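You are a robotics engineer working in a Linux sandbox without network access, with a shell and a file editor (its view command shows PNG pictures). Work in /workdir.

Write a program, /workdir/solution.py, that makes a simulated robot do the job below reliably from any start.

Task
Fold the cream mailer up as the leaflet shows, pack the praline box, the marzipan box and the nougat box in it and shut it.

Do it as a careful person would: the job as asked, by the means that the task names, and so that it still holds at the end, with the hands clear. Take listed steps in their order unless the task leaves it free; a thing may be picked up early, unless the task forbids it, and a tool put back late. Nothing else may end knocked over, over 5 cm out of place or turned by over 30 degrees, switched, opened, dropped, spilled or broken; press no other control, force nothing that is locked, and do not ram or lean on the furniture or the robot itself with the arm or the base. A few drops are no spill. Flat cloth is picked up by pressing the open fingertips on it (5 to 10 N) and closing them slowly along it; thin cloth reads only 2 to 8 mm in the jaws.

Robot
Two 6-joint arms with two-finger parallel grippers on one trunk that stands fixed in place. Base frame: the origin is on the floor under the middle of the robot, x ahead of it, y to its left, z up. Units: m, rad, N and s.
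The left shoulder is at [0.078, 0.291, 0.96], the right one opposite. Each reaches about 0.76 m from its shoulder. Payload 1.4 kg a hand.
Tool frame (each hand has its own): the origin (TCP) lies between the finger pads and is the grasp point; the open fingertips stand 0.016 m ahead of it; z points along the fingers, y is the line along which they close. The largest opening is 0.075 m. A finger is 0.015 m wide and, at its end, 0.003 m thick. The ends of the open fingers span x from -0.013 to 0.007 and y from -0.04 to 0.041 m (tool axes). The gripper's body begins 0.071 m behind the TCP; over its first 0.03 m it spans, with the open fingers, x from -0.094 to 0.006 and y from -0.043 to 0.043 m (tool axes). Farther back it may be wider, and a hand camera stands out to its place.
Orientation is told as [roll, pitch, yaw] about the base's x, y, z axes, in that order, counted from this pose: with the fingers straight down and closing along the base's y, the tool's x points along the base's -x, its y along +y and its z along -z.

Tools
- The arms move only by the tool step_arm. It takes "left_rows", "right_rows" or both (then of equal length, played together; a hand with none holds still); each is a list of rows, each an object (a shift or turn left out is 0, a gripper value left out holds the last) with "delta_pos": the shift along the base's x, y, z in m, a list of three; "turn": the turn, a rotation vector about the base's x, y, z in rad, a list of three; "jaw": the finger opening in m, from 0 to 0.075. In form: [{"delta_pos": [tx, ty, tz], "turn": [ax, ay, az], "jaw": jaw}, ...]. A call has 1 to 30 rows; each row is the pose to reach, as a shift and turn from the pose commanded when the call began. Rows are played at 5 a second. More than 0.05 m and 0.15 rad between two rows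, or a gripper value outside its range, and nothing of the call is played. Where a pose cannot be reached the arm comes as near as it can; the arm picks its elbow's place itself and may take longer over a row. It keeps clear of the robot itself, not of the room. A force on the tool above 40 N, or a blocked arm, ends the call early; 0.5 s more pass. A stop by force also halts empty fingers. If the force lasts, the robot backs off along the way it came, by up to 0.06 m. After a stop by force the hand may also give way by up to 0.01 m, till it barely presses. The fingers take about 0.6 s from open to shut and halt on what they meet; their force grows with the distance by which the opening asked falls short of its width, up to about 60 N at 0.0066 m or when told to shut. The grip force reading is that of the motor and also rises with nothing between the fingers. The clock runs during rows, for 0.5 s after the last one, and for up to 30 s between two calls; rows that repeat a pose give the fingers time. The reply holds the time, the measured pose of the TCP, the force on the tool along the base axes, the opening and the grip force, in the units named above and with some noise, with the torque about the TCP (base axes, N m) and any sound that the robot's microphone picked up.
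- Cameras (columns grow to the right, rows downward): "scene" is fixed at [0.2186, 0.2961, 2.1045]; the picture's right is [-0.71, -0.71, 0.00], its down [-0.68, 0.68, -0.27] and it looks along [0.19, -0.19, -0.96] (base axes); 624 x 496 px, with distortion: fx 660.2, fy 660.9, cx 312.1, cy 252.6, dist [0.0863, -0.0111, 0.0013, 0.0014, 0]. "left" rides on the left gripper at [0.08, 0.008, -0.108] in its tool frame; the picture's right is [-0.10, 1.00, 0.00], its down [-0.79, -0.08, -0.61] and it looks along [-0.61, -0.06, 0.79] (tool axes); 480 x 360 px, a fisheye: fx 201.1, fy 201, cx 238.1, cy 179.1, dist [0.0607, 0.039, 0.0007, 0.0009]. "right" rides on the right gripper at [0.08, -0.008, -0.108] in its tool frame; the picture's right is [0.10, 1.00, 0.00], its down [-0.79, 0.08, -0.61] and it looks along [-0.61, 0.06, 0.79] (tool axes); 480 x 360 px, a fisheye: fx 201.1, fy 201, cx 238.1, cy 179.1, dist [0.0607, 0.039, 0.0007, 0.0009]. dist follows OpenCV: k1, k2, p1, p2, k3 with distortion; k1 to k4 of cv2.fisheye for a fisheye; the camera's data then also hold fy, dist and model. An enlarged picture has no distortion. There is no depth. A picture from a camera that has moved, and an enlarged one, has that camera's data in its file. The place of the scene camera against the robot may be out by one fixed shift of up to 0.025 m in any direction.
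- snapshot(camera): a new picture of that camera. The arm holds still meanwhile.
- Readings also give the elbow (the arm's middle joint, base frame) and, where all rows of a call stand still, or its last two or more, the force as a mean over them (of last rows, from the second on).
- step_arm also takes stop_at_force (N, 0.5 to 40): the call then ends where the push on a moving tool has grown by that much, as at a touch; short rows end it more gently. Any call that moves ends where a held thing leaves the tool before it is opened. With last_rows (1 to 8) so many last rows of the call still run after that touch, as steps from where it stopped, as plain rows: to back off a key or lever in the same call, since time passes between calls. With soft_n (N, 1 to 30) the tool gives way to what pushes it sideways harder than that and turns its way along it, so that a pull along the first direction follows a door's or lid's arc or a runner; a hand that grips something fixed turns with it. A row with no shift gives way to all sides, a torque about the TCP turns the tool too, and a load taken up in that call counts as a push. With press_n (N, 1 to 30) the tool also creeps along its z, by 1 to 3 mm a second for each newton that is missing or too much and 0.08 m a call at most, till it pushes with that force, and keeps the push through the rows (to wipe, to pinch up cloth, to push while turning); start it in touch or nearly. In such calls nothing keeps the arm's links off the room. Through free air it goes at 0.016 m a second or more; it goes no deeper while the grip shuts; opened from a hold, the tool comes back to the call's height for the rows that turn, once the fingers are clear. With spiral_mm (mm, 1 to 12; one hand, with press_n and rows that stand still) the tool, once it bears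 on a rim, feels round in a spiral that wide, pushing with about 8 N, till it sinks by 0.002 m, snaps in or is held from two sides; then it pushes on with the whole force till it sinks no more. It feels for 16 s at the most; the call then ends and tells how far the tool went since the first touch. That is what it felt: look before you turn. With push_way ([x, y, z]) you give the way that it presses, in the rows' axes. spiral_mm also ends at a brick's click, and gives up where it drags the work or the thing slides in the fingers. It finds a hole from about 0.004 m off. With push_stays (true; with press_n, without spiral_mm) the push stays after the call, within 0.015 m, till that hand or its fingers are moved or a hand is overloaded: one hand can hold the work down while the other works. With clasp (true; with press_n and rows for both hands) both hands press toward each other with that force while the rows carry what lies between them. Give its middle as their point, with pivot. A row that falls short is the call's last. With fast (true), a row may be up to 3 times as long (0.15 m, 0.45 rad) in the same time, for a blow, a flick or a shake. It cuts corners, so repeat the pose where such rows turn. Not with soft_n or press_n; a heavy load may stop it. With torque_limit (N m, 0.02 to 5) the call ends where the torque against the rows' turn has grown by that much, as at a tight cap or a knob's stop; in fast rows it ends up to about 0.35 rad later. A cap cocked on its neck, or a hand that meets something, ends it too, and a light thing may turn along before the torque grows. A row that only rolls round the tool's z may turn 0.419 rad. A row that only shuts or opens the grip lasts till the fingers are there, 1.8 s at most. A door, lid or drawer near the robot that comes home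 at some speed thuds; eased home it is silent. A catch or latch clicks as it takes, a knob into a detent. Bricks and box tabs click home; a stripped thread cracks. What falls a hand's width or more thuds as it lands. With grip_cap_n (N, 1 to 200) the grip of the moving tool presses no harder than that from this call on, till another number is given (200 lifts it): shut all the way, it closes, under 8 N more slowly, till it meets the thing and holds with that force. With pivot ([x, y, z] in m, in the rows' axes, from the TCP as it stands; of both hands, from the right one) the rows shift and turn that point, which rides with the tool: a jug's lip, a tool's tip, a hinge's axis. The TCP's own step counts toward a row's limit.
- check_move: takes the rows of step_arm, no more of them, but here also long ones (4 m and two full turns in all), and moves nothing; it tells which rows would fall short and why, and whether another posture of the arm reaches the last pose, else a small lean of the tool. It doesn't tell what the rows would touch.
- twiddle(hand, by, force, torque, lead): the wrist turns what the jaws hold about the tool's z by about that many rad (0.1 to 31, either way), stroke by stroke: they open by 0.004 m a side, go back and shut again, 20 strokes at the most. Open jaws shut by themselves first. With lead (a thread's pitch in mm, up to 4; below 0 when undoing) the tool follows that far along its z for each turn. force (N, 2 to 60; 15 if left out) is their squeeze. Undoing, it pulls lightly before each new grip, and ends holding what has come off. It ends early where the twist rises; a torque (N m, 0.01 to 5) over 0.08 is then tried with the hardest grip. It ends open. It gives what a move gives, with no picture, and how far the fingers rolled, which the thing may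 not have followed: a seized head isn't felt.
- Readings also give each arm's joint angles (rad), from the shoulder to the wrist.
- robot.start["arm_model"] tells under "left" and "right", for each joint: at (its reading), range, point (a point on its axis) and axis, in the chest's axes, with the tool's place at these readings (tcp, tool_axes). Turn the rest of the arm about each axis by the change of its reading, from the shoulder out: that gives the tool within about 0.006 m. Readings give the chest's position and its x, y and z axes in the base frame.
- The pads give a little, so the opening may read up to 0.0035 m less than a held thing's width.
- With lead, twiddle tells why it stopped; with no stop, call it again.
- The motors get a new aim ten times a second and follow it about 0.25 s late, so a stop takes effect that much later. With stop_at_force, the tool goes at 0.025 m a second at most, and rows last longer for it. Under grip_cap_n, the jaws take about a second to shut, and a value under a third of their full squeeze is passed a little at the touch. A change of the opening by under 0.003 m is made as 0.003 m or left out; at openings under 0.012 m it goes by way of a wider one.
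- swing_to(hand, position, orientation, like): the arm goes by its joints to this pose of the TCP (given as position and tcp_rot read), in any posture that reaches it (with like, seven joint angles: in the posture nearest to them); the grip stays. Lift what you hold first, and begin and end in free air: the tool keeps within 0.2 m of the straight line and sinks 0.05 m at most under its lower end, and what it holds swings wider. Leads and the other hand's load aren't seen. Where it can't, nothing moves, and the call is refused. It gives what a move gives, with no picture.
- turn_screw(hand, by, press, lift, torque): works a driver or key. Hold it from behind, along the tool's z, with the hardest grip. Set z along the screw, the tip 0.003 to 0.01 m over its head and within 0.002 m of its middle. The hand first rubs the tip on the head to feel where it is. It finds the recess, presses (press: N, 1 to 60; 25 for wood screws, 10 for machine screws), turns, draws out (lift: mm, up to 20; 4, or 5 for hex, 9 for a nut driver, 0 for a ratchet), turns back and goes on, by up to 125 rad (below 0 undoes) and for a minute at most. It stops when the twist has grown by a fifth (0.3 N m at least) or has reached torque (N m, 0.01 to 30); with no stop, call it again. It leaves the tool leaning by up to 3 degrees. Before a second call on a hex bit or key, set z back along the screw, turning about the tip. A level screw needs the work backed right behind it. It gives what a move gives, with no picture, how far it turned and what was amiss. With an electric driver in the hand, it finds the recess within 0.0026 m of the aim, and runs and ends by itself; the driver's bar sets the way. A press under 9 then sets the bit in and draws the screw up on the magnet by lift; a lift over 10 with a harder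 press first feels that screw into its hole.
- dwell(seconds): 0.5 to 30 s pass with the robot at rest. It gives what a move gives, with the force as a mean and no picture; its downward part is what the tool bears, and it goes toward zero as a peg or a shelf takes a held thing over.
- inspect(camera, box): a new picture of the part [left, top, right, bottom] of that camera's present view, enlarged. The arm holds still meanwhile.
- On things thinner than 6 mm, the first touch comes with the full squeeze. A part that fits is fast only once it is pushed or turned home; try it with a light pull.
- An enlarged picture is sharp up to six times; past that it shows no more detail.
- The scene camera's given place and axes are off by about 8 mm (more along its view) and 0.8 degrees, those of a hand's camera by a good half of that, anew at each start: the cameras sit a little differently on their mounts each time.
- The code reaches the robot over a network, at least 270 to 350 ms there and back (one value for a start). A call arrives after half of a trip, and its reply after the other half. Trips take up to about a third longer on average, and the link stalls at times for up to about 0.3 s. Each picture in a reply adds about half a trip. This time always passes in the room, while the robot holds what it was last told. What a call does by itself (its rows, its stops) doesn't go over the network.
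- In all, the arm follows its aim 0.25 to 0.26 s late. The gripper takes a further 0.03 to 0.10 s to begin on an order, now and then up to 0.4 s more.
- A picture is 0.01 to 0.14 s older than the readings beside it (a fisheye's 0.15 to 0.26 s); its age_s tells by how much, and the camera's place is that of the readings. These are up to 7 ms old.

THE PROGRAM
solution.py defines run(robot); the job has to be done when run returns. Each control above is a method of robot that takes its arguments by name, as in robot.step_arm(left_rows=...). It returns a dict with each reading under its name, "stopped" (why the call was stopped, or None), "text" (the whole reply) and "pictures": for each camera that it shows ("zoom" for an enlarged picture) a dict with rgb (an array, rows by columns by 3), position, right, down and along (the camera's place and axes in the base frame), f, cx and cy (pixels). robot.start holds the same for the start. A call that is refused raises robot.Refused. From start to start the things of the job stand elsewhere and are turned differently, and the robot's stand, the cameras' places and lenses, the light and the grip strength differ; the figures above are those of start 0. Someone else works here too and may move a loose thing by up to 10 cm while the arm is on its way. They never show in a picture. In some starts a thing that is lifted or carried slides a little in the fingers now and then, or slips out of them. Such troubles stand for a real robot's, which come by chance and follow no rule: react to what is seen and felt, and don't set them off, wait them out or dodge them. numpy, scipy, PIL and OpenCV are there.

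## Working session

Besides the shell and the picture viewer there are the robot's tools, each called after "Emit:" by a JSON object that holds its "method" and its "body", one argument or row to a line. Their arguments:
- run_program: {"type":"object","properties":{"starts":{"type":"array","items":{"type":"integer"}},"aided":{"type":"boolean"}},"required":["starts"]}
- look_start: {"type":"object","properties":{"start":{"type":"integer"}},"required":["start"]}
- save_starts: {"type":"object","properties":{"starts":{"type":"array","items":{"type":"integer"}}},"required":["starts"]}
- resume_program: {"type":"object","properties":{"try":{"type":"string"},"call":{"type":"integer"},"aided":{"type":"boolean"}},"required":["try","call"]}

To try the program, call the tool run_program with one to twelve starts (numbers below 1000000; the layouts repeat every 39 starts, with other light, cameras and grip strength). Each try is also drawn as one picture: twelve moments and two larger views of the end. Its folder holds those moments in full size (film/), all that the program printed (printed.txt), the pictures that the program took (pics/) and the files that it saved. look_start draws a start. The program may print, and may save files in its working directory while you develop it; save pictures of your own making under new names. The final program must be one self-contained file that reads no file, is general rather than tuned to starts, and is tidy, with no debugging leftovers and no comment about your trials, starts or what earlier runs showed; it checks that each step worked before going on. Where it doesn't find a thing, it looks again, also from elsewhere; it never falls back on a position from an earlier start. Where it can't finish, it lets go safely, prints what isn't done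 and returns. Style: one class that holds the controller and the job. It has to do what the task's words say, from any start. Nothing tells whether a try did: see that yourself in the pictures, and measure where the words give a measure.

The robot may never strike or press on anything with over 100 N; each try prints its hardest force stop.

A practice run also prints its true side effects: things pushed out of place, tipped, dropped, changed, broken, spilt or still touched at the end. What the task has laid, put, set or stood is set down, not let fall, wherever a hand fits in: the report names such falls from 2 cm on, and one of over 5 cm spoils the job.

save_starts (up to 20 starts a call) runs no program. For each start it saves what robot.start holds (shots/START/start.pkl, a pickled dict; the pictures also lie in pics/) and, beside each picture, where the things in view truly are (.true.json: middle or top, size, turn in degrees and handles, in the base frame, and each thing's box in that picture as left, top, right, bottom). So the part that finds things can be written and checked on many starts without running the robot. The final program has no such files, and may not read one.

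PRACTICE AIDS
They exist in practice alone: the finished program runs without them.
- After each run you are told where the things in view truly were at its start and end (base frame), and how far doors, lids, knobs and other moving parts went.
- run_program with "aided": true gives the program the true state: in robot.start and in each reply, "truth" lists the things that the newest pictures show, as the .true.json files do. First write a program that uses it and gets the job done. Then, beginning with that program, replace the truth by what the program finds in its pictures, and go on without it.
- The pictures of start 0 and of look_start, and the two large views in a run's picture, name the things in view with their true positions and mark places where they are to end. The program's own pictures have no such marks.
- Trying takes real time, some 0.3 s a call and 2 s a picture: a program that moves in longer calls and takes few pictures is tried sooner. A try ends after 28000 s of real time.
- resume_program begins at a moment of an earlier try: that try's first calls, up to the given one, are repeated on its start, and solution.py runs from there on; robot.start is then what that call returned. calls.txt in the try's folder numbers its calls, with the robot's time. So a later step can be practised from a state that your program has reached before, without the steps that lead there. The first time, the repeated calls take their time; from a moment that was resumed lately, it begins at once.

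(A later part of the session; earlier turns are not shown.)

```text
truly, at the end (base frame, m): cream mailer right wall top middle [0.415, 0.029, 0.785], turned to 80.9 degrees (shut 90.0, open 0.0); cream mailer left wall top middle [0.419, 0.199, 0.785], turned to 80.5 degrees (shut 90.0, open 0.0); cream mailer right outer wall middle [0.415, 0.026, 0.753], turned to 89.6 degrees (shut 90.0, open 0.0); cream mailer right inner wall middle [0.415, 0.033, 0.755], turned to 98.4 degrees (shut 90.0, open 0.0); cream mailer left outer wall middle [0.419, 0.203, 0.753], turned to 89.6 degrees (shut 90.0, open 0.0); cream mailer left inner wall middle [0.418, 0.195, 0.755], turned to 98.7 degrees (shut 90.0, open 0.0); cream mailer lid middle [0.417, 0.114, 0.782], turned to 91.3 degrees (shut 90.0, open 0.0); cream mailer front wall middle [0.362, 0.115, 0.753], turned to 89.2 degrees (shut 90.0, open 0.0); cream mailer tuck flap middle [0.365, 0.115, 0.752], turned to 88.3 degrees (shut 90.0, open 0.0); cream mailer back wall middle [0.47, 0.113, 0.753], turned to 91.2 degrees (shut 90.0, open 0.0); treats board middle [0.482, -0.249, 0.725], turned 91.0 degrees
truly, parts that move: cream mailer right inner wall turns from 90 (shut) to 0 (open) degrees: 0 at the start, 0 to 111 on the way, 98.4 at the end; cream mailer right wall top turns from 90 (shut) to 0 (open) degrees: 0 at the start, 0 to 98 on the way, 80.9 at the end; cream mailer right outer wall turns from 90 (shut) to 0 (open) degrees: -0 at the start, -0 to 90.4 on the way, 89.6 at the end; cream mailer right front ear turns from 90 (shut) to 0 (open) degrees: -0 at the start, -0 to 156 on the way, 89.5 at the end; cream mailer right back ear turns from 90 (shut) to 0 (open) degrees: 0 at the start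, -72.1 to 163.8 on the way, 89.5 at the end; cream mailer front wall turns from 90 (shut) to 0 (open) degrees: 0 at the start, 0 to 109.8 on the way, 89.2 at the end; cream mailer right lid wing turns from 90 (shut) to 0 (open) degrees: 0 at the start, -17.5 to 168.5 on the way, 92 at the end; cream mailer left front ear turns from 90 (shut) to 0 (open) degrees: -0 at the start, -0 to 155.5 on the way, 89.5 at the end
92 s: raising the wing
195 s: raising the back wall
343 s: raising the front wall
408 s: holding the front wall for the right side
495 s: turning the right front ear in
525 s: turning the right back ear in
570 s: rolling the right side up
646 s: pressing the right side home
657 s: holding the front wall for the left side
681 s: turning the left front ear in
713 s: turning the left back ear in
753 s: rolling the left side up
800 s: pressing the left side home
811 s: packing the praline box
893 s: packing the marzipan box
969 s: packing the nougat box
1046 s: folding the tuck
1174 s: folding the right wing
1240 s: shutting the lid
The mailer is folded, packed and shut.

start 113: the program ran to its end; ended at 1534 s after 528 calls; force stops 0; side effects: none; picture: runs/072_start113/film.png
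truly, at the start (base frame, m): cream mailer middle [0.361, 0.108, 0.721], turned -117.0 degrees; praline box middle [0.448, -0.209, 0.739], turned -63.0 degrees; cream mailer inside top [0.364, 0.107, 0.723], turned -117.0 degrees; marzipan box middle [0.484, -0.278, 0.738], turned -63.0 degrees; nougat box middle [0.519, -0.348, 0.738], turned -63.0 degrees; cream mailer right front ear middle [0.236, 0.049, 0.721], turned to -0.0 degrees (shut 90.0, open 0.0); cream mailer right outer wall middle [0.306, 0.001, 0.721], turned to -0.0 degrees (shut 90.0, open 0.0); cream mailer right wall top middle [0.291, -0.03, 0.721], turned to 0.0 degrees (shut 90.0, open 0.0); treats board middle [0.484, -0.278, 0.725], turned -63.0 degrees; cream mailer right inner wall middle [0.275, -0.06, 0.721], turned to 0.0 degrees (shut 90.0, open 0.0); cream mailer front wall middle [0.284, 0.147, 0.721], turned to 0.0 degrees (shut 90.0, open 0.0); cream mailer right back ear middle [0.387, -0.027, 0.721], turned to 0.0 degrees (shut 90.0, open 0.0); cream mailer back wall middle [0.437, 0.07, 0.721], turned to -0.0 degrees (shut 90.0, open 0.0); cream mailer left front ear middle [0.334, 0.243, 0.721], turned to -0.0 degrees (shut 90.0, open 0.0); cream mailer right lid wing middle [0.467, -0.057, 0.721], turned to 0.0 degrees (shut 90.0, open 0.0); cream mailer left outer wall middle [0.415, 0.216, 0.721], turned to -0.0 degrees (shut 90.0, open 0.0)
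truly, at the end (base frame, m): cream mailer middle [0.397, 0.13, 0.721], turned -88.0 degrees; cream mailer right wall top middle [0.399, 0.045, 0.785], turned to 80.5 degrees (shut 90.0, open 0.0); cream mailer left wall top middle [0.395, 0.215, 0.785], turned to 79.9 degrees (shut 90.0, open 0.0); cream mailer right lid wing middle [0.4, 0.053, 0.759], turned to 89.7 degrees (shut 90.0, open 0.0); cream mailer right outer wall middle [0.399, 0.041, 0.753], turned to 89.6 degrees (shut 90.0, open 0.0); cream mailer left lid wing middle [0.396, 0.207, 0.759], turned to 89.9 degrees (shut 90.0, open 0.0); cream mailer right inner wall middle [0.399, 0.049, 0.755], turned to 98.8 degrees (shut 90.0, open 0.0); cream mailer left outer wall middle [0.395, 0.218, 0.753], turned to 89.6 degrees (shut 90.0, open 0.0); cream mailer left inner wall middle [0.395, 0.211, 0.755], turned to 99.4 degrees (shut 90.0, open 0.0); cream mailer lid middle [0.397, 0.13, 0.782], turned to 91.3 degrees (shut 90.0, open 0.0); cream mailer front wall middle [0.343, 0.128, 0.753], turned to 89.2 degrees (shut 90.0, open 0.0); cream mailer tuck flap middle [0.346, 0.128, 0.752], turned to 88.3 degrees (shut 90.0, open 0.0); cream mailer back wall middle [0.45, 0.131, 0.753], turned to 91.2 degrees (shut 90.0, open 0.0); treats board middle [0.484, -0.278, 0.725], turned -63.0 degrees; mailer leaflet middle [0.75, 0.21, 0.853], turned -74.0 degrees
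truly, parts that move: cream mailer right front ear turns from 90 (shut) to 0 (open) degrees: -0 at the start, -0 to 158.4 on the way, 89.5 at the end; cream mailer right outer wall turns from 90 (shut) to 0 (open) degrees: -0 at the start, -0 to 90.4 on the way, 89.6 at the end; cream mailer right wall top turns from 90 (shut) to 0 (open) degrees: 0 at the start, 0 to 98.9 on the way, 80.5 at the end; cream mailer right inner wall turns from 90 (shut) to 0 (open) degrees: 0 at the start, 0 to 111.3 on the way, 98.8 at the end; cream mailer front wall turns from 90 (shut) to 0 (open) degrees: 0 at the start, 0 to 111.8 on the way, 89.2 at the end; cream mailer right back ear turns from 90 (shut) to 0 (open) degrees: 0 at the start, -72.9 to 168.3 on the way, 89.5 at the end; cream mailer back wall turns from 90 (shut) to 0 (open) degrees: -0 at the start, -0 to 159.4 on the way, 91.2 at the end; cream mailer left front ear turns from 90 (shut) to 0 (open) degrees: -0 at the start, -0 to 159 on the way, 89.5 at the end
92 s: raising the wing
194 s: raising the wing
246 s: raising the wing
299 s: raising the wing
348 s: raising the back wall
492 s: raising the front wall
555 s: holding the front wall for the right side
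642 s: turning the right front ear in
674 s: turning the right front ear in
704 s: turning the right back ear in
747 s: rolling the right side up
835 s: pressing the right side home
847 s: holding the front wall for the left side
872 s: turning the left front ear in
905 s: turning the left back ear in
946 s: rolling the left side up
1006 s: pressing the left side home
1017 s: packing the praline box
1094 s: packing the marzipan box
1176 s: packing the nougat box
1251 s: folding the tuck
1367 s: folding the right wing
1430 s: shutting the lid
The mailer is folded, packed and shut.

start 114: the program ran to its end; ended at 1335 s after 461 calls; force stops 0; side effects: none; picture: runs/072_start114/film.png
truly, at the start (base frame, m): cream mailer middle [0.385, 0.082, 0.721], turned -69.0 degrees; praline box middle [0.444, -0.212, 0.739], turned 4.0 degrees; cream mailer inside top [0.388, 0.084, 0.723], turned -69.0 degrees; marzipan box middle [0.521, -0.207, 0.738], turned 4.0 degrees; nougat box middle [0.599, -0.202, 0.738], turned 4.0 degrees; cream mailer front wall middle [0.305, 0.051, 0.721], turned to 0.0 degrees (shut 90.0, open 0.0); cream mailer left front ear middle [0.267, 0.153, 0.721], turned to -0.0 degrees (shut 90.0, open 0.0); cream mailer left outer wall middle [0.341, 0.194, 0.721], turned to -0.0 degrees (shut 90.0, open 0.0); cream mailer right front ear middle [0.346, -0.05, 0.721], turned to -0.0 degrees (shut 90.0, open 0.0); cream mailer left wall top middle [0.328, 0.226, 0.721], turned to 0.0 degrees (shut 90.0, open 0.0); cream mailer back wall middle [0.464, 0.113, 0.721], turned to -0.0 degrees (shut 90.0, open 0.0); cream mailer right outer wall middle [0.429, -0.03, 0.721], turned to -0.0 degrees (shut 90.0, open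 0.0); cream mailer left back ear middle [0.423, 0.214, 0.721], turned to 0.0 degrees (shut 90.0, open 0.0); cream mailer left inner wall middle [0.315, 0.258, 0.721], turned to 0.0 degrees (shut 90.0, open 0.0); cream mailer right wall top middle [0.441, -0.062, 0.721], turned to 0.0 degrees (shut 90.0, open 0.0); cream mailer right back ear middle [0.503, 0.012, 0.721], turned to 0.0 degrees (shut 90.0, open 0.0)
truly, at the end (base frame, m): cream mailer left wall top middle [0.396, 0.2, 0.785], turned to 83.2 degrees (shut 90.0, open 0.0); cream mailer right wall top middle [0.396, 0.029, 0.785], turned to 83.0 degrees (shut 90.0, open 0.0); cream mailer left lid wing middle [0.397, 0.191, 0.759], turned to 89.7 degrees (shut 90.0, open 0.0); cream mailer left outer wall middle [0.396, 0.203, 0.753], turned to 89.6 degrees (shut 90.0, open 0.0); cream mailer right lid wing middle [0.397, 0.037, 0.759], turned to 89.2 degrees (shut 90.0, open 0.0); cream mailer left inner wall middle [0.396, 0.196, 0.754], turned to 96.1 degrees (shut 90.0, open 0.0); cream mailer right outer wall middle [0.396, 0.026, 0.753], turned to 89.6 degrees (shut 90.0, open 0.0); cream mailer right inner wall middle [0.396, 0.033, 0.754], turned to 96.3 degrees (shut 90.0, open 0.0); cream mailer lid middle [0.396, 0.114, 0.782], turned to 91.3 degrees (shut 90.0, open 0.0); cream mailer front wall middle [0.342, 0.114, 0.753], turned to 89.2 degrees (shut 90.0, open 0.0); treats board middle [0.521, -0.207, 0.725], turned 4.0 degrees
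truly, parts that move: cream mailer front wall turns from 90 (shut) to 0 (open) degrees: 0 at the start, 0 to 119.5 on the way, 89.2 at the end; cream mailer left front ear turns from 90 (shut) to 0 (open) degrees: -0 at the start, -0 to 157.4 on the way, 89.5 at the end; cream mailer left outer wall turns from 90 (shut) to 0 (open) degrees: -0 at the start, -0 to 90.4 on the way, 89.6 at the end; cream mailer right front ear turns from 90 (shut) to 0 (open) degrees: -0 at the start, -0 to 156.6 on the way, 89.5 at the end; cream mailer left wall top turns from 90 (shut) to 0 (open) degrees: 0 at the start, -0.2 to 98.3 on the way, 83.2 at the end; cream mailer back wall turns from 90 (shut) to 0 (open) degrees: -0 at the start, -0 to 158.2 on the way, 91.2 at the end; cream mailer right outer wall turns from 90 (shut) to 0 (open) degrees: -0 at the start, -0 to 90.4 on the way, 89.6 at the end; cream mailer left back ear turns from 90 (shut) to 0 (open) degrees: 0 at the start, -69 to 159.1 on the way, 89.5 at the end
100 s: raising the wing
232 s: raising the back wall
374 s: raising the front wall
473 s: holding the front wall for the right side
508 s: turning the right front ear in
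538 s: turning the right back ear in
585 s: rolling the right side up
656 s: pressing the right side home
668 s: holding the front wall for the left side
694 s: turning the left front ear in
725 s: turning the left back ear in
764 s: rolling the left side up
810 s: pressing the left side home
821 s: packing the praline box
900 s: packing the marzipan box
982 s: packing the nougat box
1053 s: folding the tuck
1166 s: folding the right wing
1236 s: shutting the lid
The mailer is folded, packed and shut.

start 115: the program ran to its end; ended at 1064 s after 333 calls; force stops 0; side effects: none; picture: runs/072_start115/film.png
truly, at the start (base frame, m): cream mailer middle [0.431, 0.091, 0.721], turned -72.0 degrees; praline box middle [0.344, -0.233, 0.739], turned -21.0 degrees; cream mailer inside top [0.435, 0.092, 0.723], turned -72.0 degrees; marzipan box middle [0.417, -0.261, 0.738], turned -21.0 degrees; nougat box middle [0.49, -0.289, 0.738], turned -21.0 degrees; treats board middle [0.417, -0.261, 0.725], turned -21.0 degrees; cream mailer front wall middle [0.35, 0.064, 0.721], turned to 0.0 degrees (shut 90.0, open 0.0); cream mailer left front ear middle [0.318, 0.168, 0.721], turned to -0.0 degrees (shut 90.0, open 0.0); cream mailer right front ear middle [0.385, -0.039, 0.721], turned to -0.0 degrees (shut 90.0, open 0.0); cream mailer right inner wall middle [0.49, -0.089, 0.721], turned to 0.0 degrees (shut 90.0, open 0.0); cream mailer left outer wall middle [0.394, 0.205, 0.721], turned to -0.0 degrees (shut 90.0, open 0.0); cream mailer right outer wall middle [0.468, -0.024, 0.721], turned to -0.0 degrees (shut 90.0, open 0.0); cream mailer left wall top middle [0.383, 0.238, 0.721], turned to 0.0 degrees (shut 90.0, open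 0.0); cream mailer right wall top middle [0.479, -0.057, 0.721], turned to 0.0 degrees (shut 90.0, open 0.0); cream mailer left inner wall middle [0.373, 0.27, 0.721], turned to 0.0 degrees (shut 90.0, open 0.0); cream mailer back wall middle [0.513, 0.117, 0.721], turned to -0.0 degrees (shut 90.0, open 0.0)
truly, at the end (base frame, m): cream mailer middle [0.389, 0.117, 0.721], turned -89.0 degrees; praline box middle [0.344, -0.233, 0.739], turned -21.0 degrees; cream mailer inside top [0.393, 0.117, 0.723], turned -89.0 degrees; marzipan box middle [0.417, -0.261, 0.738], turned -21.0 degrees; nougat box middle [0.49, -0.289, 0.738], turned -21.0 degrees; cream mailer left front ear middle [0.32, 0.225, 0.748], turned to 1.2 degrees (shut 90.0, open 0.0); cream mailer left lid wing middle [0.472, 0.219, 0.829], turned to -1.0 degrees (shut 90.0, open 0.0); cream mailer left wall top middle [0.387, 0.272, 0.722], turned to 1.1 degrees (shut 90.0, open 0.0); cream mailer right lid wing middle [0.473, 0.018, 0.831], turned to 5.0 degrees (shut 90.0, open 0.0); cream mailer left outer wall middle [0.387, 0.237, 0.722], turned to 0.4 degrees (shut 90.0, open 0.0); cream mailer left inner wall middle [0.386, 0.306, 0.723], turned to 0.2 degrees (shut 90.0, open 0.0); cream mailer front wall middle [0.321, 0.116, 0.749], turned to 62.1 degrees (shut 90.0, open 0.0); cream mailer right inner wall middle [0.391, 0.019, 0.787], turned to 72.2 degrees (shut 90.0, open 0.0); cream mailer right wall top middle [0.391, -0.011, 0.774], turned to 38.9 degrees (shut 90.0, open 0.0); cream mailer left back ear middle [0.458, 0.222, 0.751], turned to -39.0 degrees (shut 90.0, open 0.0); cream mailer right front ear middle [0.344, 0.031, 0.759], turned to 88.3 degrees (shut 90.0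, open 0.0)
truly, parts that move: cream mailer front wall turns from 90 (shut) to 0 (open) degrees: 0 at the start, 0 to 111.6 on the way, 62.1 at the end; cream mailer left front ear turns from 90 (shut) to 0 (open) degrees: -0 at the start, -0 to 1.3 on the way, 1.2 at the end; cream mailer right front ear turns from 90 (shut) to 0 (open) degrees: -0 at the start, -0 to 160.4 on the way, 88.3 at the end; cream mailer right inner wall turns from 90 (shut) to 0 (open) degrees: 0 at the start, 0 to 120.2 on the way, 72.2 at the end; cream mailer left outer wall turns from 90 (shut) to 0 (open) degrees: -0 at the start, -0 to 2.9 on the way, 0.4 at the end; cream mailer right outer wall turns from 90 (shut) to 0 (open) degrees: -0 at the start, -0 to 90.4 on the way, 51.6 at the end; cream mailer left wall top turns from 90 (shut) to 0 (open) degrees: 0 at the start, -0.1 to 5.8 on the way, 1.1 at the end; cream mailer right wall top turns from 90 (shut) to 0 (open) degrees: 0 at the start, 0 to 68 on the way, 38.9 at the end
88 s: raising the wing
221 s: raising the back wall
370 s: raising the front wall
433 s: holding the front wall for the right side
466 s: turning the right front ear in
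499 s: turning the right front ear in
526 s: turning the right back ear in
573 s: rolling the right side up
Setback in rolling the right side up: the right hand cannot roll its side up.
621 s: holding the front wall for the right side
696 s: rolling the right side up
798 s: rolling the right side up
899 s: rolling the right side up
973 s: rolling the right side up
Not done: rolling the right side up, and all that follows it.

start 116: the program ran to its end; ended at 1475 s after 532 calls; force stops 0; side effects: none; picture: runs/072_start116/film.png
truly, at the start (base frame, m): cream mailer middle [0.401, 0.219, 0.721], turned -77.0 degrees; praline box middle [0.516, -0.08, 0.739], turned -122.0 degrees; cream mailer inside top [0.404, 0.22, 0.723], turned -77.0 degrees; marzipan box middle [0.475, -0.146, 0.738], turned -122.0 degrees; nougat box middle [0.434, -0.213, 0.738], turned -122.0 degrees; cream mailer front wall middle [0.318, 0.2, 0.721], turned to 0.0 degrees (shut 90.0, open 0.0); cream mailer right front ear middle [0.344, 0.094, 0.721], turned to -0.0 degrees (shut 90.0, open 0.0); cream mailer right outer wall middle [0.428, 0.103, 0.721], turned to -0.0 degrees (shut 90.0, open 0.0); cream mailer left front ear middle [0.294, 0.306, 0.721], turned to -0.0 degrees (shut 90.0, open 0.0); cream mailer right wall top middle [0.437, 0.069, 0.721], turned to 0.0 degrees (shut 90.0, open 0.0); cream mailer right inner wall middle [0.444, 0.035, 0.721], turned to 0.0 degrees (shut 90.0, open 0.0); cream mailer left outer wall middle [0.373, 0.336, 0.721], turned to -0.0 degrees (shut 90.0, open 0.0); cream mailer back wall middle [0.484, 0.239, 0.721], turned to -0.0 degrees (shut 90.0, open 0.0); cream mailer right back ear middle [0.508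, 0.133, 0.721], turned to 0.0 degrees (shut 90.0, open 0.0); cream mailer left wall top middle [0.365, 0.37, 0.721], turned to 0.0 degrees (shut 90.0, open 0.0); cream mailer left back ear middle [0.457, 0.345, 0.721], turned to 0.0 degrees (shut 90.0, open 0.0)
truly, at the end (base frame, m): cream mailer right wall top middle [0.404, 0.037, 0.785], turned to 80.8 degrees (shut 90.0, open 0.0); cream mailer left wall top middle [0.406, 0.208, 0.785], turned to 81.1 degrees (shut 90.0, open 0.0); cream mailer right lid wing middle [0.405, 0.045, 0.759], turned to 89.1 degrees (shut 90.0, open 0.0); cream mailer left lid wing middle [0.407, 0.198, 0.759], turned to 94.7 degrees (shut 90.0, open 0.0); cream mailer left outer wall middle [0.406, 0.211, 0.753], turned to 89.6 degrees (shut 90.0, open 0.0); cream mailer right outer wall middle [0.404, 0.034, 0.753], turned to 89.6 degrees (shut 90.0, open 0.0); cream mailer left inner wall middle [0.406, 0.204, 0.755], turned to 98.1 degrees (shut 90.0, open 0.0); cream mailer right inner wall middle [0.404, 0.041, 0.755], turned to 98.5 degrees (shut 90.0, open 0.0); cream mailer lid middle [0.406, 0.123, 0.782], turned to 91.3 degrees (shut 90.0, open 0.0); cream mailer front wall middle [0.351, 0.123, 0.753], turned to 89.2 degrees (shut 90.0, open 0.0); cream mailer tuck flap middle [0.354, 0.123, 0.752], turned to 88.3 degrees (shut 90.0, open 0.0); cream mailer back wall middle [0.459, 0.122, 0.753], turned to 91.2 degrees (shut 90.0, open 0.0); treats board middle [0.475, -0.146, 0.725], turned -122.0 degrees
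truly, parts that move: cream mailer front wall turns from 90 (shut) to 0 (open) degrees: 0 at the start, 0 to 111.5 on the way, 89.2 at the end; cream mailer right front ear turns from 90 (shut) to 0 (open) degrees: -0 at the start, -0 to 157.4 on the way, 89.5 at the end; cream mailer right outer wall turns from 90 (shut) to 0 (open) degrees: -0 at the start, -0 to 90.4 on the way, 89.6 at the end; cream mailer left front ear turns from 90 (shut) to 0 (open) degrees: -0 at the start, -0 to 159.8 on the way, 89.5 at the end; cream mailer right wall top turns from 90 (shut) to 0 (open) degrees: 0 at the start, 0 to 98.4 on the way, 80.8 at the end; cream mailer right inner wall turns from 90 (shut) to 0 (open) degrees: 0 at the start, 0 to 109.5 on the way, 98.5 at the end; cream mailer left outer wall turns from 90 (shut) to 0 (open) degrees: -0 at the start, -0 to 90.4 on the way, 89.6 at the end; cream mailer back wall turns from 90 (shut) to 0 (open) degrees: -0 at the start, -0 to 157.1 on the way, 91.2 at the end
97 s: raising the wing
226 s: raising the back wall
366 s: raising the front wall
427 s: holding the front wall for the right side
519 s: turning the right front ear in
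549 s: turning the right back ear in
594 s: turning the right back ear in
624 s: rolling the right side up
715 s: pressing the right side home
727 s: holding the front wall for the left side
753 s: turning the left front ear in
785 s: turning the left back ear in
820 s: rolling the left side up
867 s: pressing the left side home
878 s: packing the praline box
Setback in packing the praline box: the praline box is not where it was.
914 s: packing the praline box
Setback in packing the praline box: the fingers have come down on the praline box.
963 s: packing the praline box
1046 s: packing the marzipan box
1120 s: packing the nougat box
1189 s: folding the tuck
1306 s: folding the right wing
1372 s: shutting the lid
The mailer is folded, packed and shut.

start 117: the program ran to its end; ended at 1407 s after 488 calls; force stops 0; side effects: none; picture: runs/072_start117/film.png
truly, at the start (base frame, m): cream mailer middle [0.488, 0.235, 0.721], turned -97.0 degrees; praline box middle [0.468, -0.24, 0.739], turned 34.0 degrees; cream mailer inside top [0.492, 0.234, 0.723], turned -97.0 degrees; marzipan box middle [0.532, -0.196, 0.738], turned 34.0 degrees; nougat box middle [0.597, -0.153, 0.738], turned 34.0 degrees; cream mailer right front ear middle [0.391, 0.138, 0.721], turned to -0.0 degrees (shut 90.0, open 0.0); cream mailer front wall middle [0.404, 0.246, 0.721], turned to 0.0 degrees (shut 90.0, open 0.0); cream mailer right outer wall middle [0.473, 0.116, 0.721], turned to -0.0 degrees (shut 90.0, open 0.0); cream mailer right wall top middle [0.468, 0.081, 0.721], turned to 0.0 degrees (shut 90.0, open 0.0); cream mailer right inner wall middle [0.464, 0.047, 0.721], turned to 0.0 degrees (shut 90.0, open 0.0); cream mailer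 left front ear middle [0.419, 0.353, 0.721], turned to -0.0 degrees (shut 90.0, open 0.0); cream mailer right back ear middle [0.558, 0.116, 0.721], turned to 0.0 degrees (shut 90.0, open 0.0); cream mailer left outer wall middle [0.504, 0.354, 0.721], turned to -0.0 degrees (shut 90.0, open 0.0); cream mailer back wall middle [0.573, 0.224, 0.721], turned to -0.0 degrees (shut 90.0, open 0.0); cream mailer left wall top middle [0.508, 0.388, 0.721], turned to 0.0 degrees (shut 90.0, open 0.0); cream mailer left inner wall middle [0.512, 0.422, 0.721], turned to 0.0 degrees (shut 90.0, open 0.0)
truly, at the end (base frame, m): cream mailer left wall top middle [0.404, 0.19, 0.785], turned to 80.8 degrees (shut 90.0, open 0.0); cream mailer right wall top middle [0.405, 0.02, 0.785], turned to 82.6 degrees (shut 90.0, open 0.0); cream mailer left lid wing middle [0.405, 0.183, 0.759], turned to 89.1 degrees (shut 90.0, open 0.0); cream mailer left outer wall middle [0.404, 0.194, 0.753], turned to 89.6 degrees (shut 90.0, open 0.0); cream mailer right lid wing middle [0.406, 0.028, 0.759], turned to 89.1 degrees (shut 90.0, open 0.0); cream mailer right outer wall middle [0.405, 0.017, 0.753], turned to 89.6 degrees (shut 90.0, open 0.0); cream mailer left inner wall middle [0.404, 0.187, 0.755], turned to 98.4 degrees (shut 90.0, open 0.0); cream mailer right inner wall middle [0.405, 0.024, 0.754], turned to 96.7 degrees (shut 90.0, open 0.0); cream mailer lid middle [0.405, 0.105, 0.782], turned to 91.3 degrees (shut 90.0, open 0.0); cream mailer front wall middle [0.35, 0.105, 0.753], turned to 89.2 degrees (shut 90.0, open 0.0); treats board middle [0.532, -0.196, 0.725], turned 34.0 degrees
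truly, parts that move: cream mailer right front ear turns from 90 (shut) to 0 (open) degrees: -0 at the start, -0 to 160.6 on the way, 89.5 at the end; cream mailer front wall turns from 90 (shut) to 0 (open) degrees: 0 at the start, 0 to 125.6 on the way, 89.2 at the end; cream mailer right outer wall turns from 90 (shut) to 0 (open) degrees: -0 at the start, -0 to 90.4 on the way, 89.6 at the end; cream mailer right wall top turns from 90 (shut) to 0 (open) degrees: 0 at the start, -0.1 to 98 on the way, 82.6 at the end; cream mailer right inner wall turns from 90 (shut) to 0 (open) degrees: 0 at the start, 0 to 106 on the way, 96.7 at the end; cream mailer left front ear turns from 90 (shut) to 0 (open) degrees: -0 at the start, -0 to 155.7 on the way, 89.5 at the end; cream mailer right back ear turns from 90 (shut) to 0 (open) degrees: 0 at the start, -71.9 to 165.8 on the way, 89.5 at the end; cream mailer left outer wall turns from 90 (shut) to 0 (open) degrees: -0 at the start, -0 to 90.4 on the way, 89.6 at the end
102 s: raising the wing
230 s: raising the back wall
377 s: creasing the front wall
Setback in creasing the front wall: the left hand finds no spot to hold the mailer down.
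423 s: creasing the front wall
500 s: raising the front wall
563 s: holding the front wall for the right side
596 s: turning the right front ear in
627 s: turning the right back ear in
670 s: rolling the right side up
748 s: pressing the right side home
760 s: holding the front wall for the left side
785 s: turning the left front ear in
816 s: turning the left back ear in
854 s: rolling the left side up
900 s: pressing the left side home
912 s: packing the praline box
984 s: packing the marzipan box
1059 s: packing the nougat box
1138 s: folding the tuck
1245 s: folding the right wing
1314 s: shutting the lid
The mailer is folded, packed and shut.

start 118: the program ran to its end; ended at 1421 s after 493 calls; force stops 0; side effects: none; picture: runs/072_start118/film.png
truly, at the start (base frame, m): cream mailer middle [0.374, 0.106, 0.721], turned -78.0 degrees; praline box middle [0.468, -0.292, 0.739], turned 157.0 degrees; cream mailer inside top [0.378, 0.107, 0.723], turned -78.0 degrees; marzipan box middle [0.397, -0.261, 0.738], turned 157.0 degrees; nougat box middle [0.325, -0.231, 0.738], turned 157.0 degrees; cream mailer front wall middle [0.291, 0.089, 0.721], turned to 0.0 degrees (shut 90.0, open 0.0); cream mailer left front ear middle [0.27, 0.196, 0.721], turned to -0.0 degrees (shut 90.0, open 0.0); cream mailer left outer wall middle [0.35, 0.224, 0.721], turned to -0.0 degrees (shut 90.0, open 0.0); cream mailer right front ear middle [0.314, -0.017, 0.721], turned to -0.0 degrees (shut 90.0, open 0.0); cream mailer back wall middle [0.458, 0.123, 0.721], turned to -0.0 degrees (shut 90.0, open 0.0); cream mailer right outer wall middle [0.399, -0.011, 0.721], turned to -0.0 degrees (shut 90.0, open 0.0); cream mailer left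 wall top middle [0.343, 0.258, 0.721], turned to 0.0 degrees (shut 90.0, open 0.0); cream mailer left back ear middle [0.435, 0.23, 0.721], turned to 0.0 degrees (shut 90.0, open 0.0); cream mailer right wall top middle [0.406, -0.046, 0.721], turned to 0.0 degrees (shut 90.0, open 0.0); cream mailer left inner wall middle [0.336, 0.291, 0.721], turned to 0.0 degrees (shut 90.0, open 0.0); treats board middle [0.397, -0.261, 0.725], turned 157.0 degrees
truly, at the end (base frame, m): cream mailer left wall top middle [0.402, 0.204, 0.785], turned to 80.4 degrees (shut 90.0, open 0.0); cream mailer right wall top middle [0.401, 0.034, 0.785], turned to 84.4 degrees (shut 90.0, open 0.0); cream mailer right lid wing middle [0.402, 0.042, 0.759], turned to 89.7 degrees (shut 90.0, open 0.0); cream mailer left outer wall middle [0.402, 0.207, 0.753], turned to 89.6 degrees (shut 90.0, open 0.0); cream mailer right outer wall middle [0.401, 0.03, 0.753], turned to 89.6 degrees (shut 90.0, open 0.0); cream mailer left inner wall middle [0.402, 0.2, 0.755], turned to 98.8 degrees (shut 90.0, open 0.0); cream mailer right inner wall middle [0.401, 0.038, 0.754], turned to 94.9 degrees (shut 90.0, open 0.0); cream mailer lid middle [0.402, 0.119, 0.782], turned to 91.3 degrees (shut 90.0, open 0.0); cream mailer front wall middle [0.347, 0.119, 0.753], turned to 89.2 degrees (shut 90.0, open 0.0); treats board middle [0.397, -0.261, 0.725], turned 157.0 degrees
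truly, parts that move: cream mailer front wall turns from 90 (shut) to 0 (open) degrees: 0 at the start, 0 to 110.7 on the way, 89.2 at the end; cream mailer left front ear turns from 90 (shut) to 0 (open) degrees: -0 at the start, -0 to 157.9 on the way, 89.5 at the end; cream mailer left outer wall turns from 90 (shut) to 0 (open) degrees: -0 at the start, -0 to 90.4 on the way, 89.6 at the end; cream mailer right front ear turns from 90 (shut) to 0 (open) degrees: -0 at the start, -0 to 156 on the way, 89.5 at the end; cream mailer back wall turns from 90 (shut) to 0 (open) degrees: -0 at the start, -0 to 156.9 on the way, 91.2 at the end; cream mailer right outer wall turns from 90 (shut) to 0 (open) degrees: -0 at the start, -0 to 90.4 on the way, 89.6 at the end; cream mailer left wall top turns from 90 (shut) to 0 (open) degrees: 0 at the start, -0.1 to 98.3 on the way, 80.4 at the end; cream mailer left back ear turns from 90 (shut) to 0 (open) degrees: 0 at the start, -64.9 to 90 on the way, 89.5 at the end
115 s: raising the wing
249 s: raising the back wall
391 s: raising the front wall
458 s: holding the front wall for the right side
549 s: turning the right front ear in
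581 s: turning the right front ear in
608 s: turning the right back ear in
654 s: rolling the right side up
727 s: pressing the right side home
738 s: holding the front wall for the left side
762 s: turning the left front ear in
792 s: turning the left back ear in
831 s: rolling the left side up
890 s: pressing the left side home
901 s: packing the praline box
981 s: packing the marzipan box
1052 s: packing the nougat box
1133 s: folding the tuck
1246 s: folding the right wing
1315 s: shutting the lid
The mailer is folded, packed and shut.

start 119: the program ran to its end; ended at 1656 s after 573 calls; force stops 0; side effects: none; picture: runs/072_start119/film.png
truly, at the start (base frame, m): cream mailer middle [0.453, 0.248, 0.721], turned -25.0 degrees; praline box middle [0.364, -0.043, 0.739], turned -41.0 degrees; cream mailer inside top [0.454, 0.251, 0.723], turned -25.0 degrees; marzipan box middle [0.422, -0.095, 0.738], turned -41.0 degrees; nougat box middle [0.481, -0.146, 0.738], turned -41.0 degrees; cream mailer left front ear middle [0.319, 0.217, 0.721], turned to -0.0 degrees (shut 90.0, open 0.0); cream mailer front wall middle [0.417, 0.17, 0.721], turned to 0.0 degrees (shut 90.0, open 0.0); cream mailer left outer wall middle [0.344, 0.298, 0.721], turned to -0.0 degrees (shut 90.0, open 0.0); cream mailer left wall top middle [0.312, 0.313, 0.721], turned to 0.0 degrees (shut 90.0, open 0.0); cream mailer left inner wall middle [0.281, 0.328, 0.721], turned to 0.0 degrees (shut 90.0, open 0.0); cream mailer right front ear middle [0.516, 0.126, 0.721], turned to -0.0 degrees (shut 90.0, open 0.0); cream mailer left back ear middle [0.39, 0.37, 0.721], turned to 0.0 degrees (shut 90.0, open 0.0); cream mailer back wall middle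 [0.489, 0.325, 0.721], turned to -0.0 degrees (shut 90.0, open 0.0); cream mailer right outer wall middle [0.561, 0.197, 0.721], turned to -0.0 degrees (shut 90.0, open 0.0); treats board middle [0.422, -0.095, 0.725], turned -41.0 degrees; cream mailer right wall top middle [0.593, 0.182, 0.721], turned to 0.0 degrees (shut 90.0, open 0.0)
truly, at the end (base frame, m): cream mailer middle [0.388, 0.148, 0.721], turned -91.0 degrees; cream mailer left wall top middle [0.389, 0.234, 0.785], turned to 81.7 degrees (shut 90.0, open 0.0); cream mailer right wall top middle [0.386, 0.063, 0.785], turned to 81.9 degrees (shut 90.0, open 0.0); cream mailer left outer wall middle [0.389, 0.237, 0.753], turned to 89.6 degrees (shut 90.0, open 0.0); cream mailer right outer wall middle [0.386, 0.06, 0.753], turned to 89.6 degrees (shut 90.0, open 0.0); cream mailer right lid wing middle [0.387, 0.075, 0.759], turned to 98.4 degrees (shut 90.0, open 0.0); cream mailer left inner wall middle [0.389, 0.23, 0.755], turned to 97.6 degrees (shut 90.0, open 0.0); cream mailer right inner wall middle [0.386, 0.067, 0.754], turned to 97.4 degrees (shut 90.0, open 0.0); cream mailer lid middle [0.388, 0.148, 0.782], turned to 91.3 degrees (shut 90.0, open 0.0); cream mailer front wall middle [0.333, 0.15, 0.753], turned to 89.2 degrees (shut 90.0, open 0.0); cream mailer tuck flap middle [0.336, 0.15, 0.752], turned to 88.3 degrees (shut 90.0, open 0.0); treats board middle [0.422, -0.095, 0.725], turned -41.0 degrees; cream mailer back wall middle [0.441, 0.147, 0.753], turned to 91.2 degrees (shut 90.0, open 0.0)
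truly, parts that move: cream mailer left front ear turns from 90 (shut) to 0 (open) degrees: -0 at the start, -0 to 157.6 on the way, 89.5 at the end; cream mailer front wall turns from 90 (shut) to 0 (open) degrees: 0 at the start, 0 to 111.3 on the way, 89.2 at the end; cream mailer left outer wall turns from 90 (shut) to 0 (open) degrees: -0 at the start, -0 to 90.4 on the way, 89.6 at the end; cream mailer left wall top turns from 90 (shut) to 0 (open) degrees: 0 at the start, 0 to 98.2 on the way, 81.7 at the end; cream mailer left inner wall turns from 90 (shut) to 0 (open) degrees: 0 at the start, 0 to 102.9 on the way, 97.6 at the end; cream mailer right front ear turns from 90 (shut) to 0 (open) degrees: -0 at the start, -0 to 153.8 on the way, 89.5 at the end; cream mailer left back ear turns from 90 (shut) to 0 (open) degrees: 0 at the start, -42.5 to 156.4 on the way, 89.5 at the end; cream mailer back wall turns from 90 (shut) to 0 (open) degrees: -0 at the start, -0 to 159.8 on the way, 91.2 at the end
98 s: raising the wing
354 s: raising the wing
409 s: raising the wing
457 s: raising the back wall
599 s: raising the front wall
666 s: holding the front wall for the right side
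768 s: turning the right front ear in
802 s: turning the right back ear in
845 s: turning the right back ear in
887 s: rolling the right side up
964 s: pressing the right side home
976 s: holding the front wall for the left side
1007 s: turning the left front ear in
1041 s: turning the left back ear in
1080 s: rolling the left side up
1128 s: pressing the left side home
1139 s: packing the praline box
1219 s: packing the marzipan box
1293 s: packing the nougat box
1365 s: folding the tuck
1479 s: folding the right wing
1550 s: shutting the lid
The mailer is folded, packed and shut.
```

```bash
cd /workdir; ls runs/072_start111 runs/072_start111/film; ls runs/072_start111/pics | tail -n 40 | grep png | tr '\n' ' '; awk '$2>670 && $2<860' runs/072_start111/calls.txt | tr '\n' ';'
```

```text
runs/072_start111:
calls.txt
film
film.png
pics
printed.txt
solution.py

runs/072_start111/film:
00_0s.png
01_36s.png
02_63s.png
03_91s.png
04_150s.png
05_228s.png
06_330s.png
07_486s.png
08_679s.png
09_810s.png
10_946s.png
11_1091s.png
173_left.png 185_left.png 186_right.png 188_right.png 193_left.png 206_left.png 207_right.png 210_left.png 218_right.png 220_right.png 232_right.png 234_right.png 255_right.png 277_right.png 281_right.png 290_right.png 312_right.png 335_right.png 357_right.png 378_right.png 213 675.0 s step_arm;214 679.0 s step_arm;215 679.3 s snapshot;216 683.2 s step_arm;217 684.4 s step_arm;218 689.1 s step_arm;219 691.3 s step_arm;220 692.6 s step_arm;221 694.8 s step_arm;222 696.8 s step_arm;223 703.7 s step_arm;224 708.7 s step_arm;225 712.6 s step_arm;226 716.8 s step_arm;227 720.6 s step_arm;228 725.5 s step_arm;229 729.7 s step_arm;230 733.6 s step_arm;231 738.4 s step_arm;232 742.6 s step_arm;233 746.5 s step_arm;234 749.1 s step_arm;235 753.5 s step_arm;236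 753.9 s snapshot;237 763.5 s step_arm;238 764.5 s step_arm;239 764.8 s snapshot;240 768.3 s step_arm;241 769.5 s step_arm;242 770.8 s step_arm;243 772.0 s step_arm;244 774.5 s step_arm;245 776.3 s step_arm;246 780.2 s step_arm;247 786.9 s step_arm;248 787.2 s snapshot;249 790.8 s step_arm;250 792.1 s step_arm;251 796.7 s step_arm;252 799.4 s step_arm;253 800.6 s step_arm;254 802.6 s step_arm;255 809.5 s step_arm;256 812.3 s step_arm;257 816.2 s step_arm;258 820.5 s step_arm;259 824.3 s step_arm;260 829.2 s step_arm;261 833.4 s step_arm;262 837.2 s step_arm;263 842.1 s step_arm;264 846.3 s step_arm;265 850.1 s step_arm;266 852.8 s step_arm;267 857.0 s step_arm;268 857.3 s snapshot;
```

View /workdir/runs/072_start111/film.png

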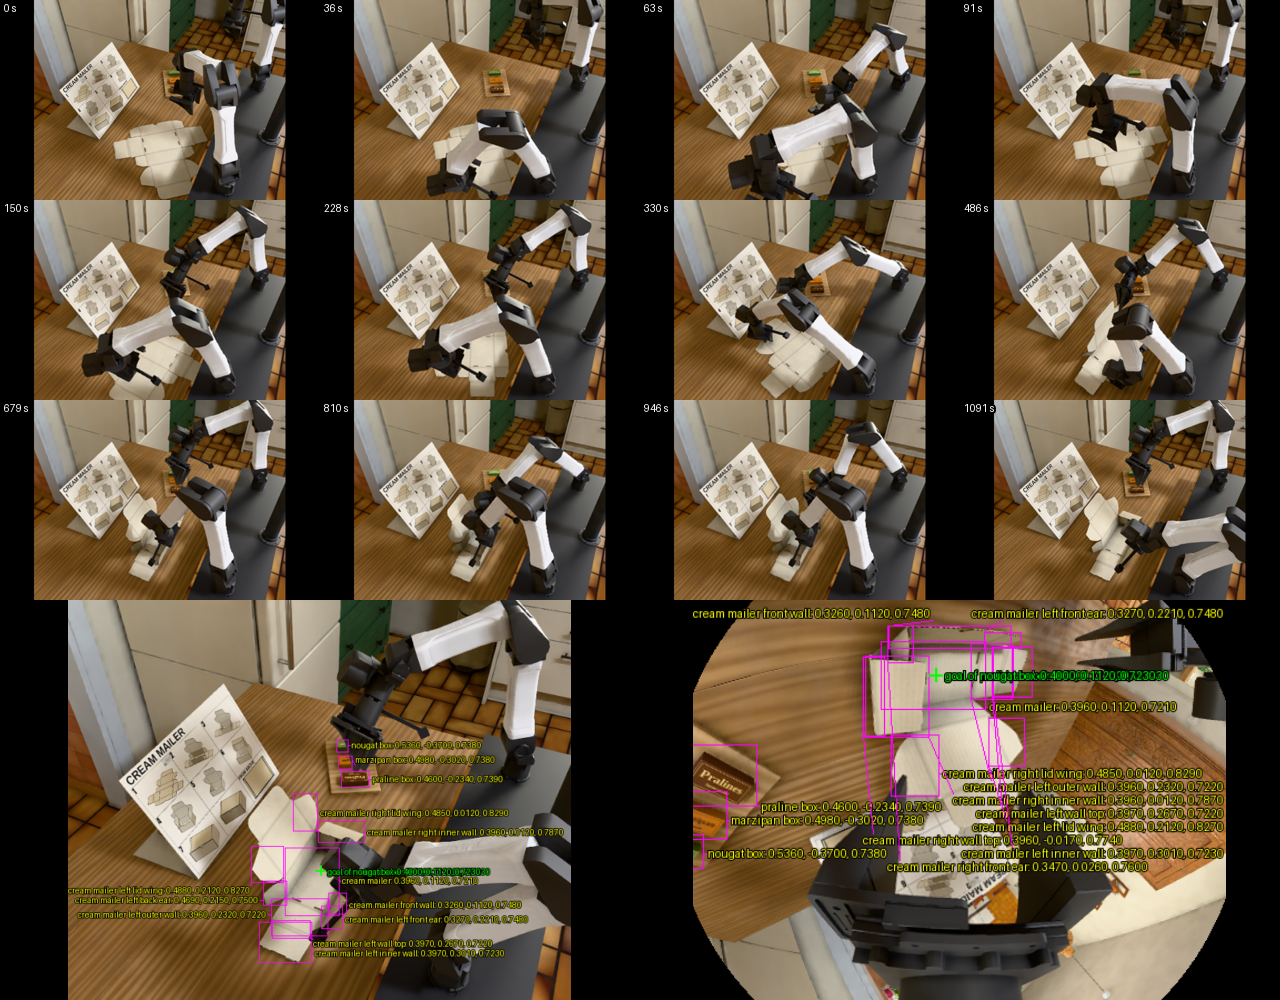

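```bash
cd /workdir && ls runs/072_start115/pics | grep png | tail -n 24 | tr '\n' ' '; echo; grep snapshot runs/072_start115/calls.txt | tail -n 24 | tr '\n' ';'; echo; grep snapshot runs/072_start111/calls.txt | tail -n 14 | tr '\n' ';'; cat runs/072_start111/pics/234_right.json; python3 - <<'EOF'
import cv2,glob,numpy as np
for s,n in ((111,12),(115,12)):
    F=sorted(glob.glob(f'/workdir/runs/072_start{s}/pics/*right.png'))[-n:]
    I=[cv2.putText(cv2.imread(f),f[-13:-4],(5,20),0,.7,(0,255,255),2) for f in F]
    cv2.imwrite(f'/tmp/m{s}.png',np.vstack([np.hstack(I[i:i+4]) for i in range(0,n,4)]))
EOF
```

```text
183_right.png 185_right.png 195_right.png 197_right.png 206_right.png 210_right.png 227_right.png 229_right.png 235_right.png 244_left.png 245_right.png 249_left.png 256_left.png 257_right.png 259_left.png 267_right.png 269_right.png 277_right.png 299_right.png 302_right.png 309_right.png 331_right.png 354_right.png 378_right.png 
147 466.2 s snapshot;149 474.5 s snapshot;158 498.9 s snapshot;160 505.8 s snapshot;168 526.4 s snapshot;171 538.1 s snapshot;187 573.6 s snapshot;189 582.1 s snapshot;195 599.5 s snapshot;203 621.1 s snapshot;204 621.6 s snapshot;207 650.7 s snapshot;214 671.3 s snapshot;215 671.8 s snapshot;217 680.8 s snapshot;224 696.7 s snapshot;226 705.1 s snapshot;233 723.9 s snapshot;254 798.5 s snapshot;256 808.9 s snapshot;263 828.5 s snapshot;283 899.4 s snapshot;305 973.4 s snapshot;328 1049.5 s snapshot;
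171 566.3 s snapshot;173 580.1 s snapshot;181 598.3 s snapshot;183 606.0 s snapshot;194 632.1 s snapshot;196 640.9 s snapshot;215 679.3 s snapshot;236 753.9 s snapshot;239 764.8 s snapshot;248 787.2 s snapshot;268 857.3 s snapshot;290 931.8 s snapshot;310 1004.0 s snapshot;330 1075.6 s snapshot;{"position": [0.4463, -0.1492, 0.7873], "right": [-0.5492, 0.3422, 0.7624], "down": [0.6728, -0.36, 0.6463], "along": [0.4956, 0.8679, -0.0325], "f": 201.1, "cx": 238.1, "cy": 179.1, "fy": 201.0, "dist": [0.0607, 0.039, 0.0007, 0.0009], "model": "fisheye", "age_s": 0.229}
```

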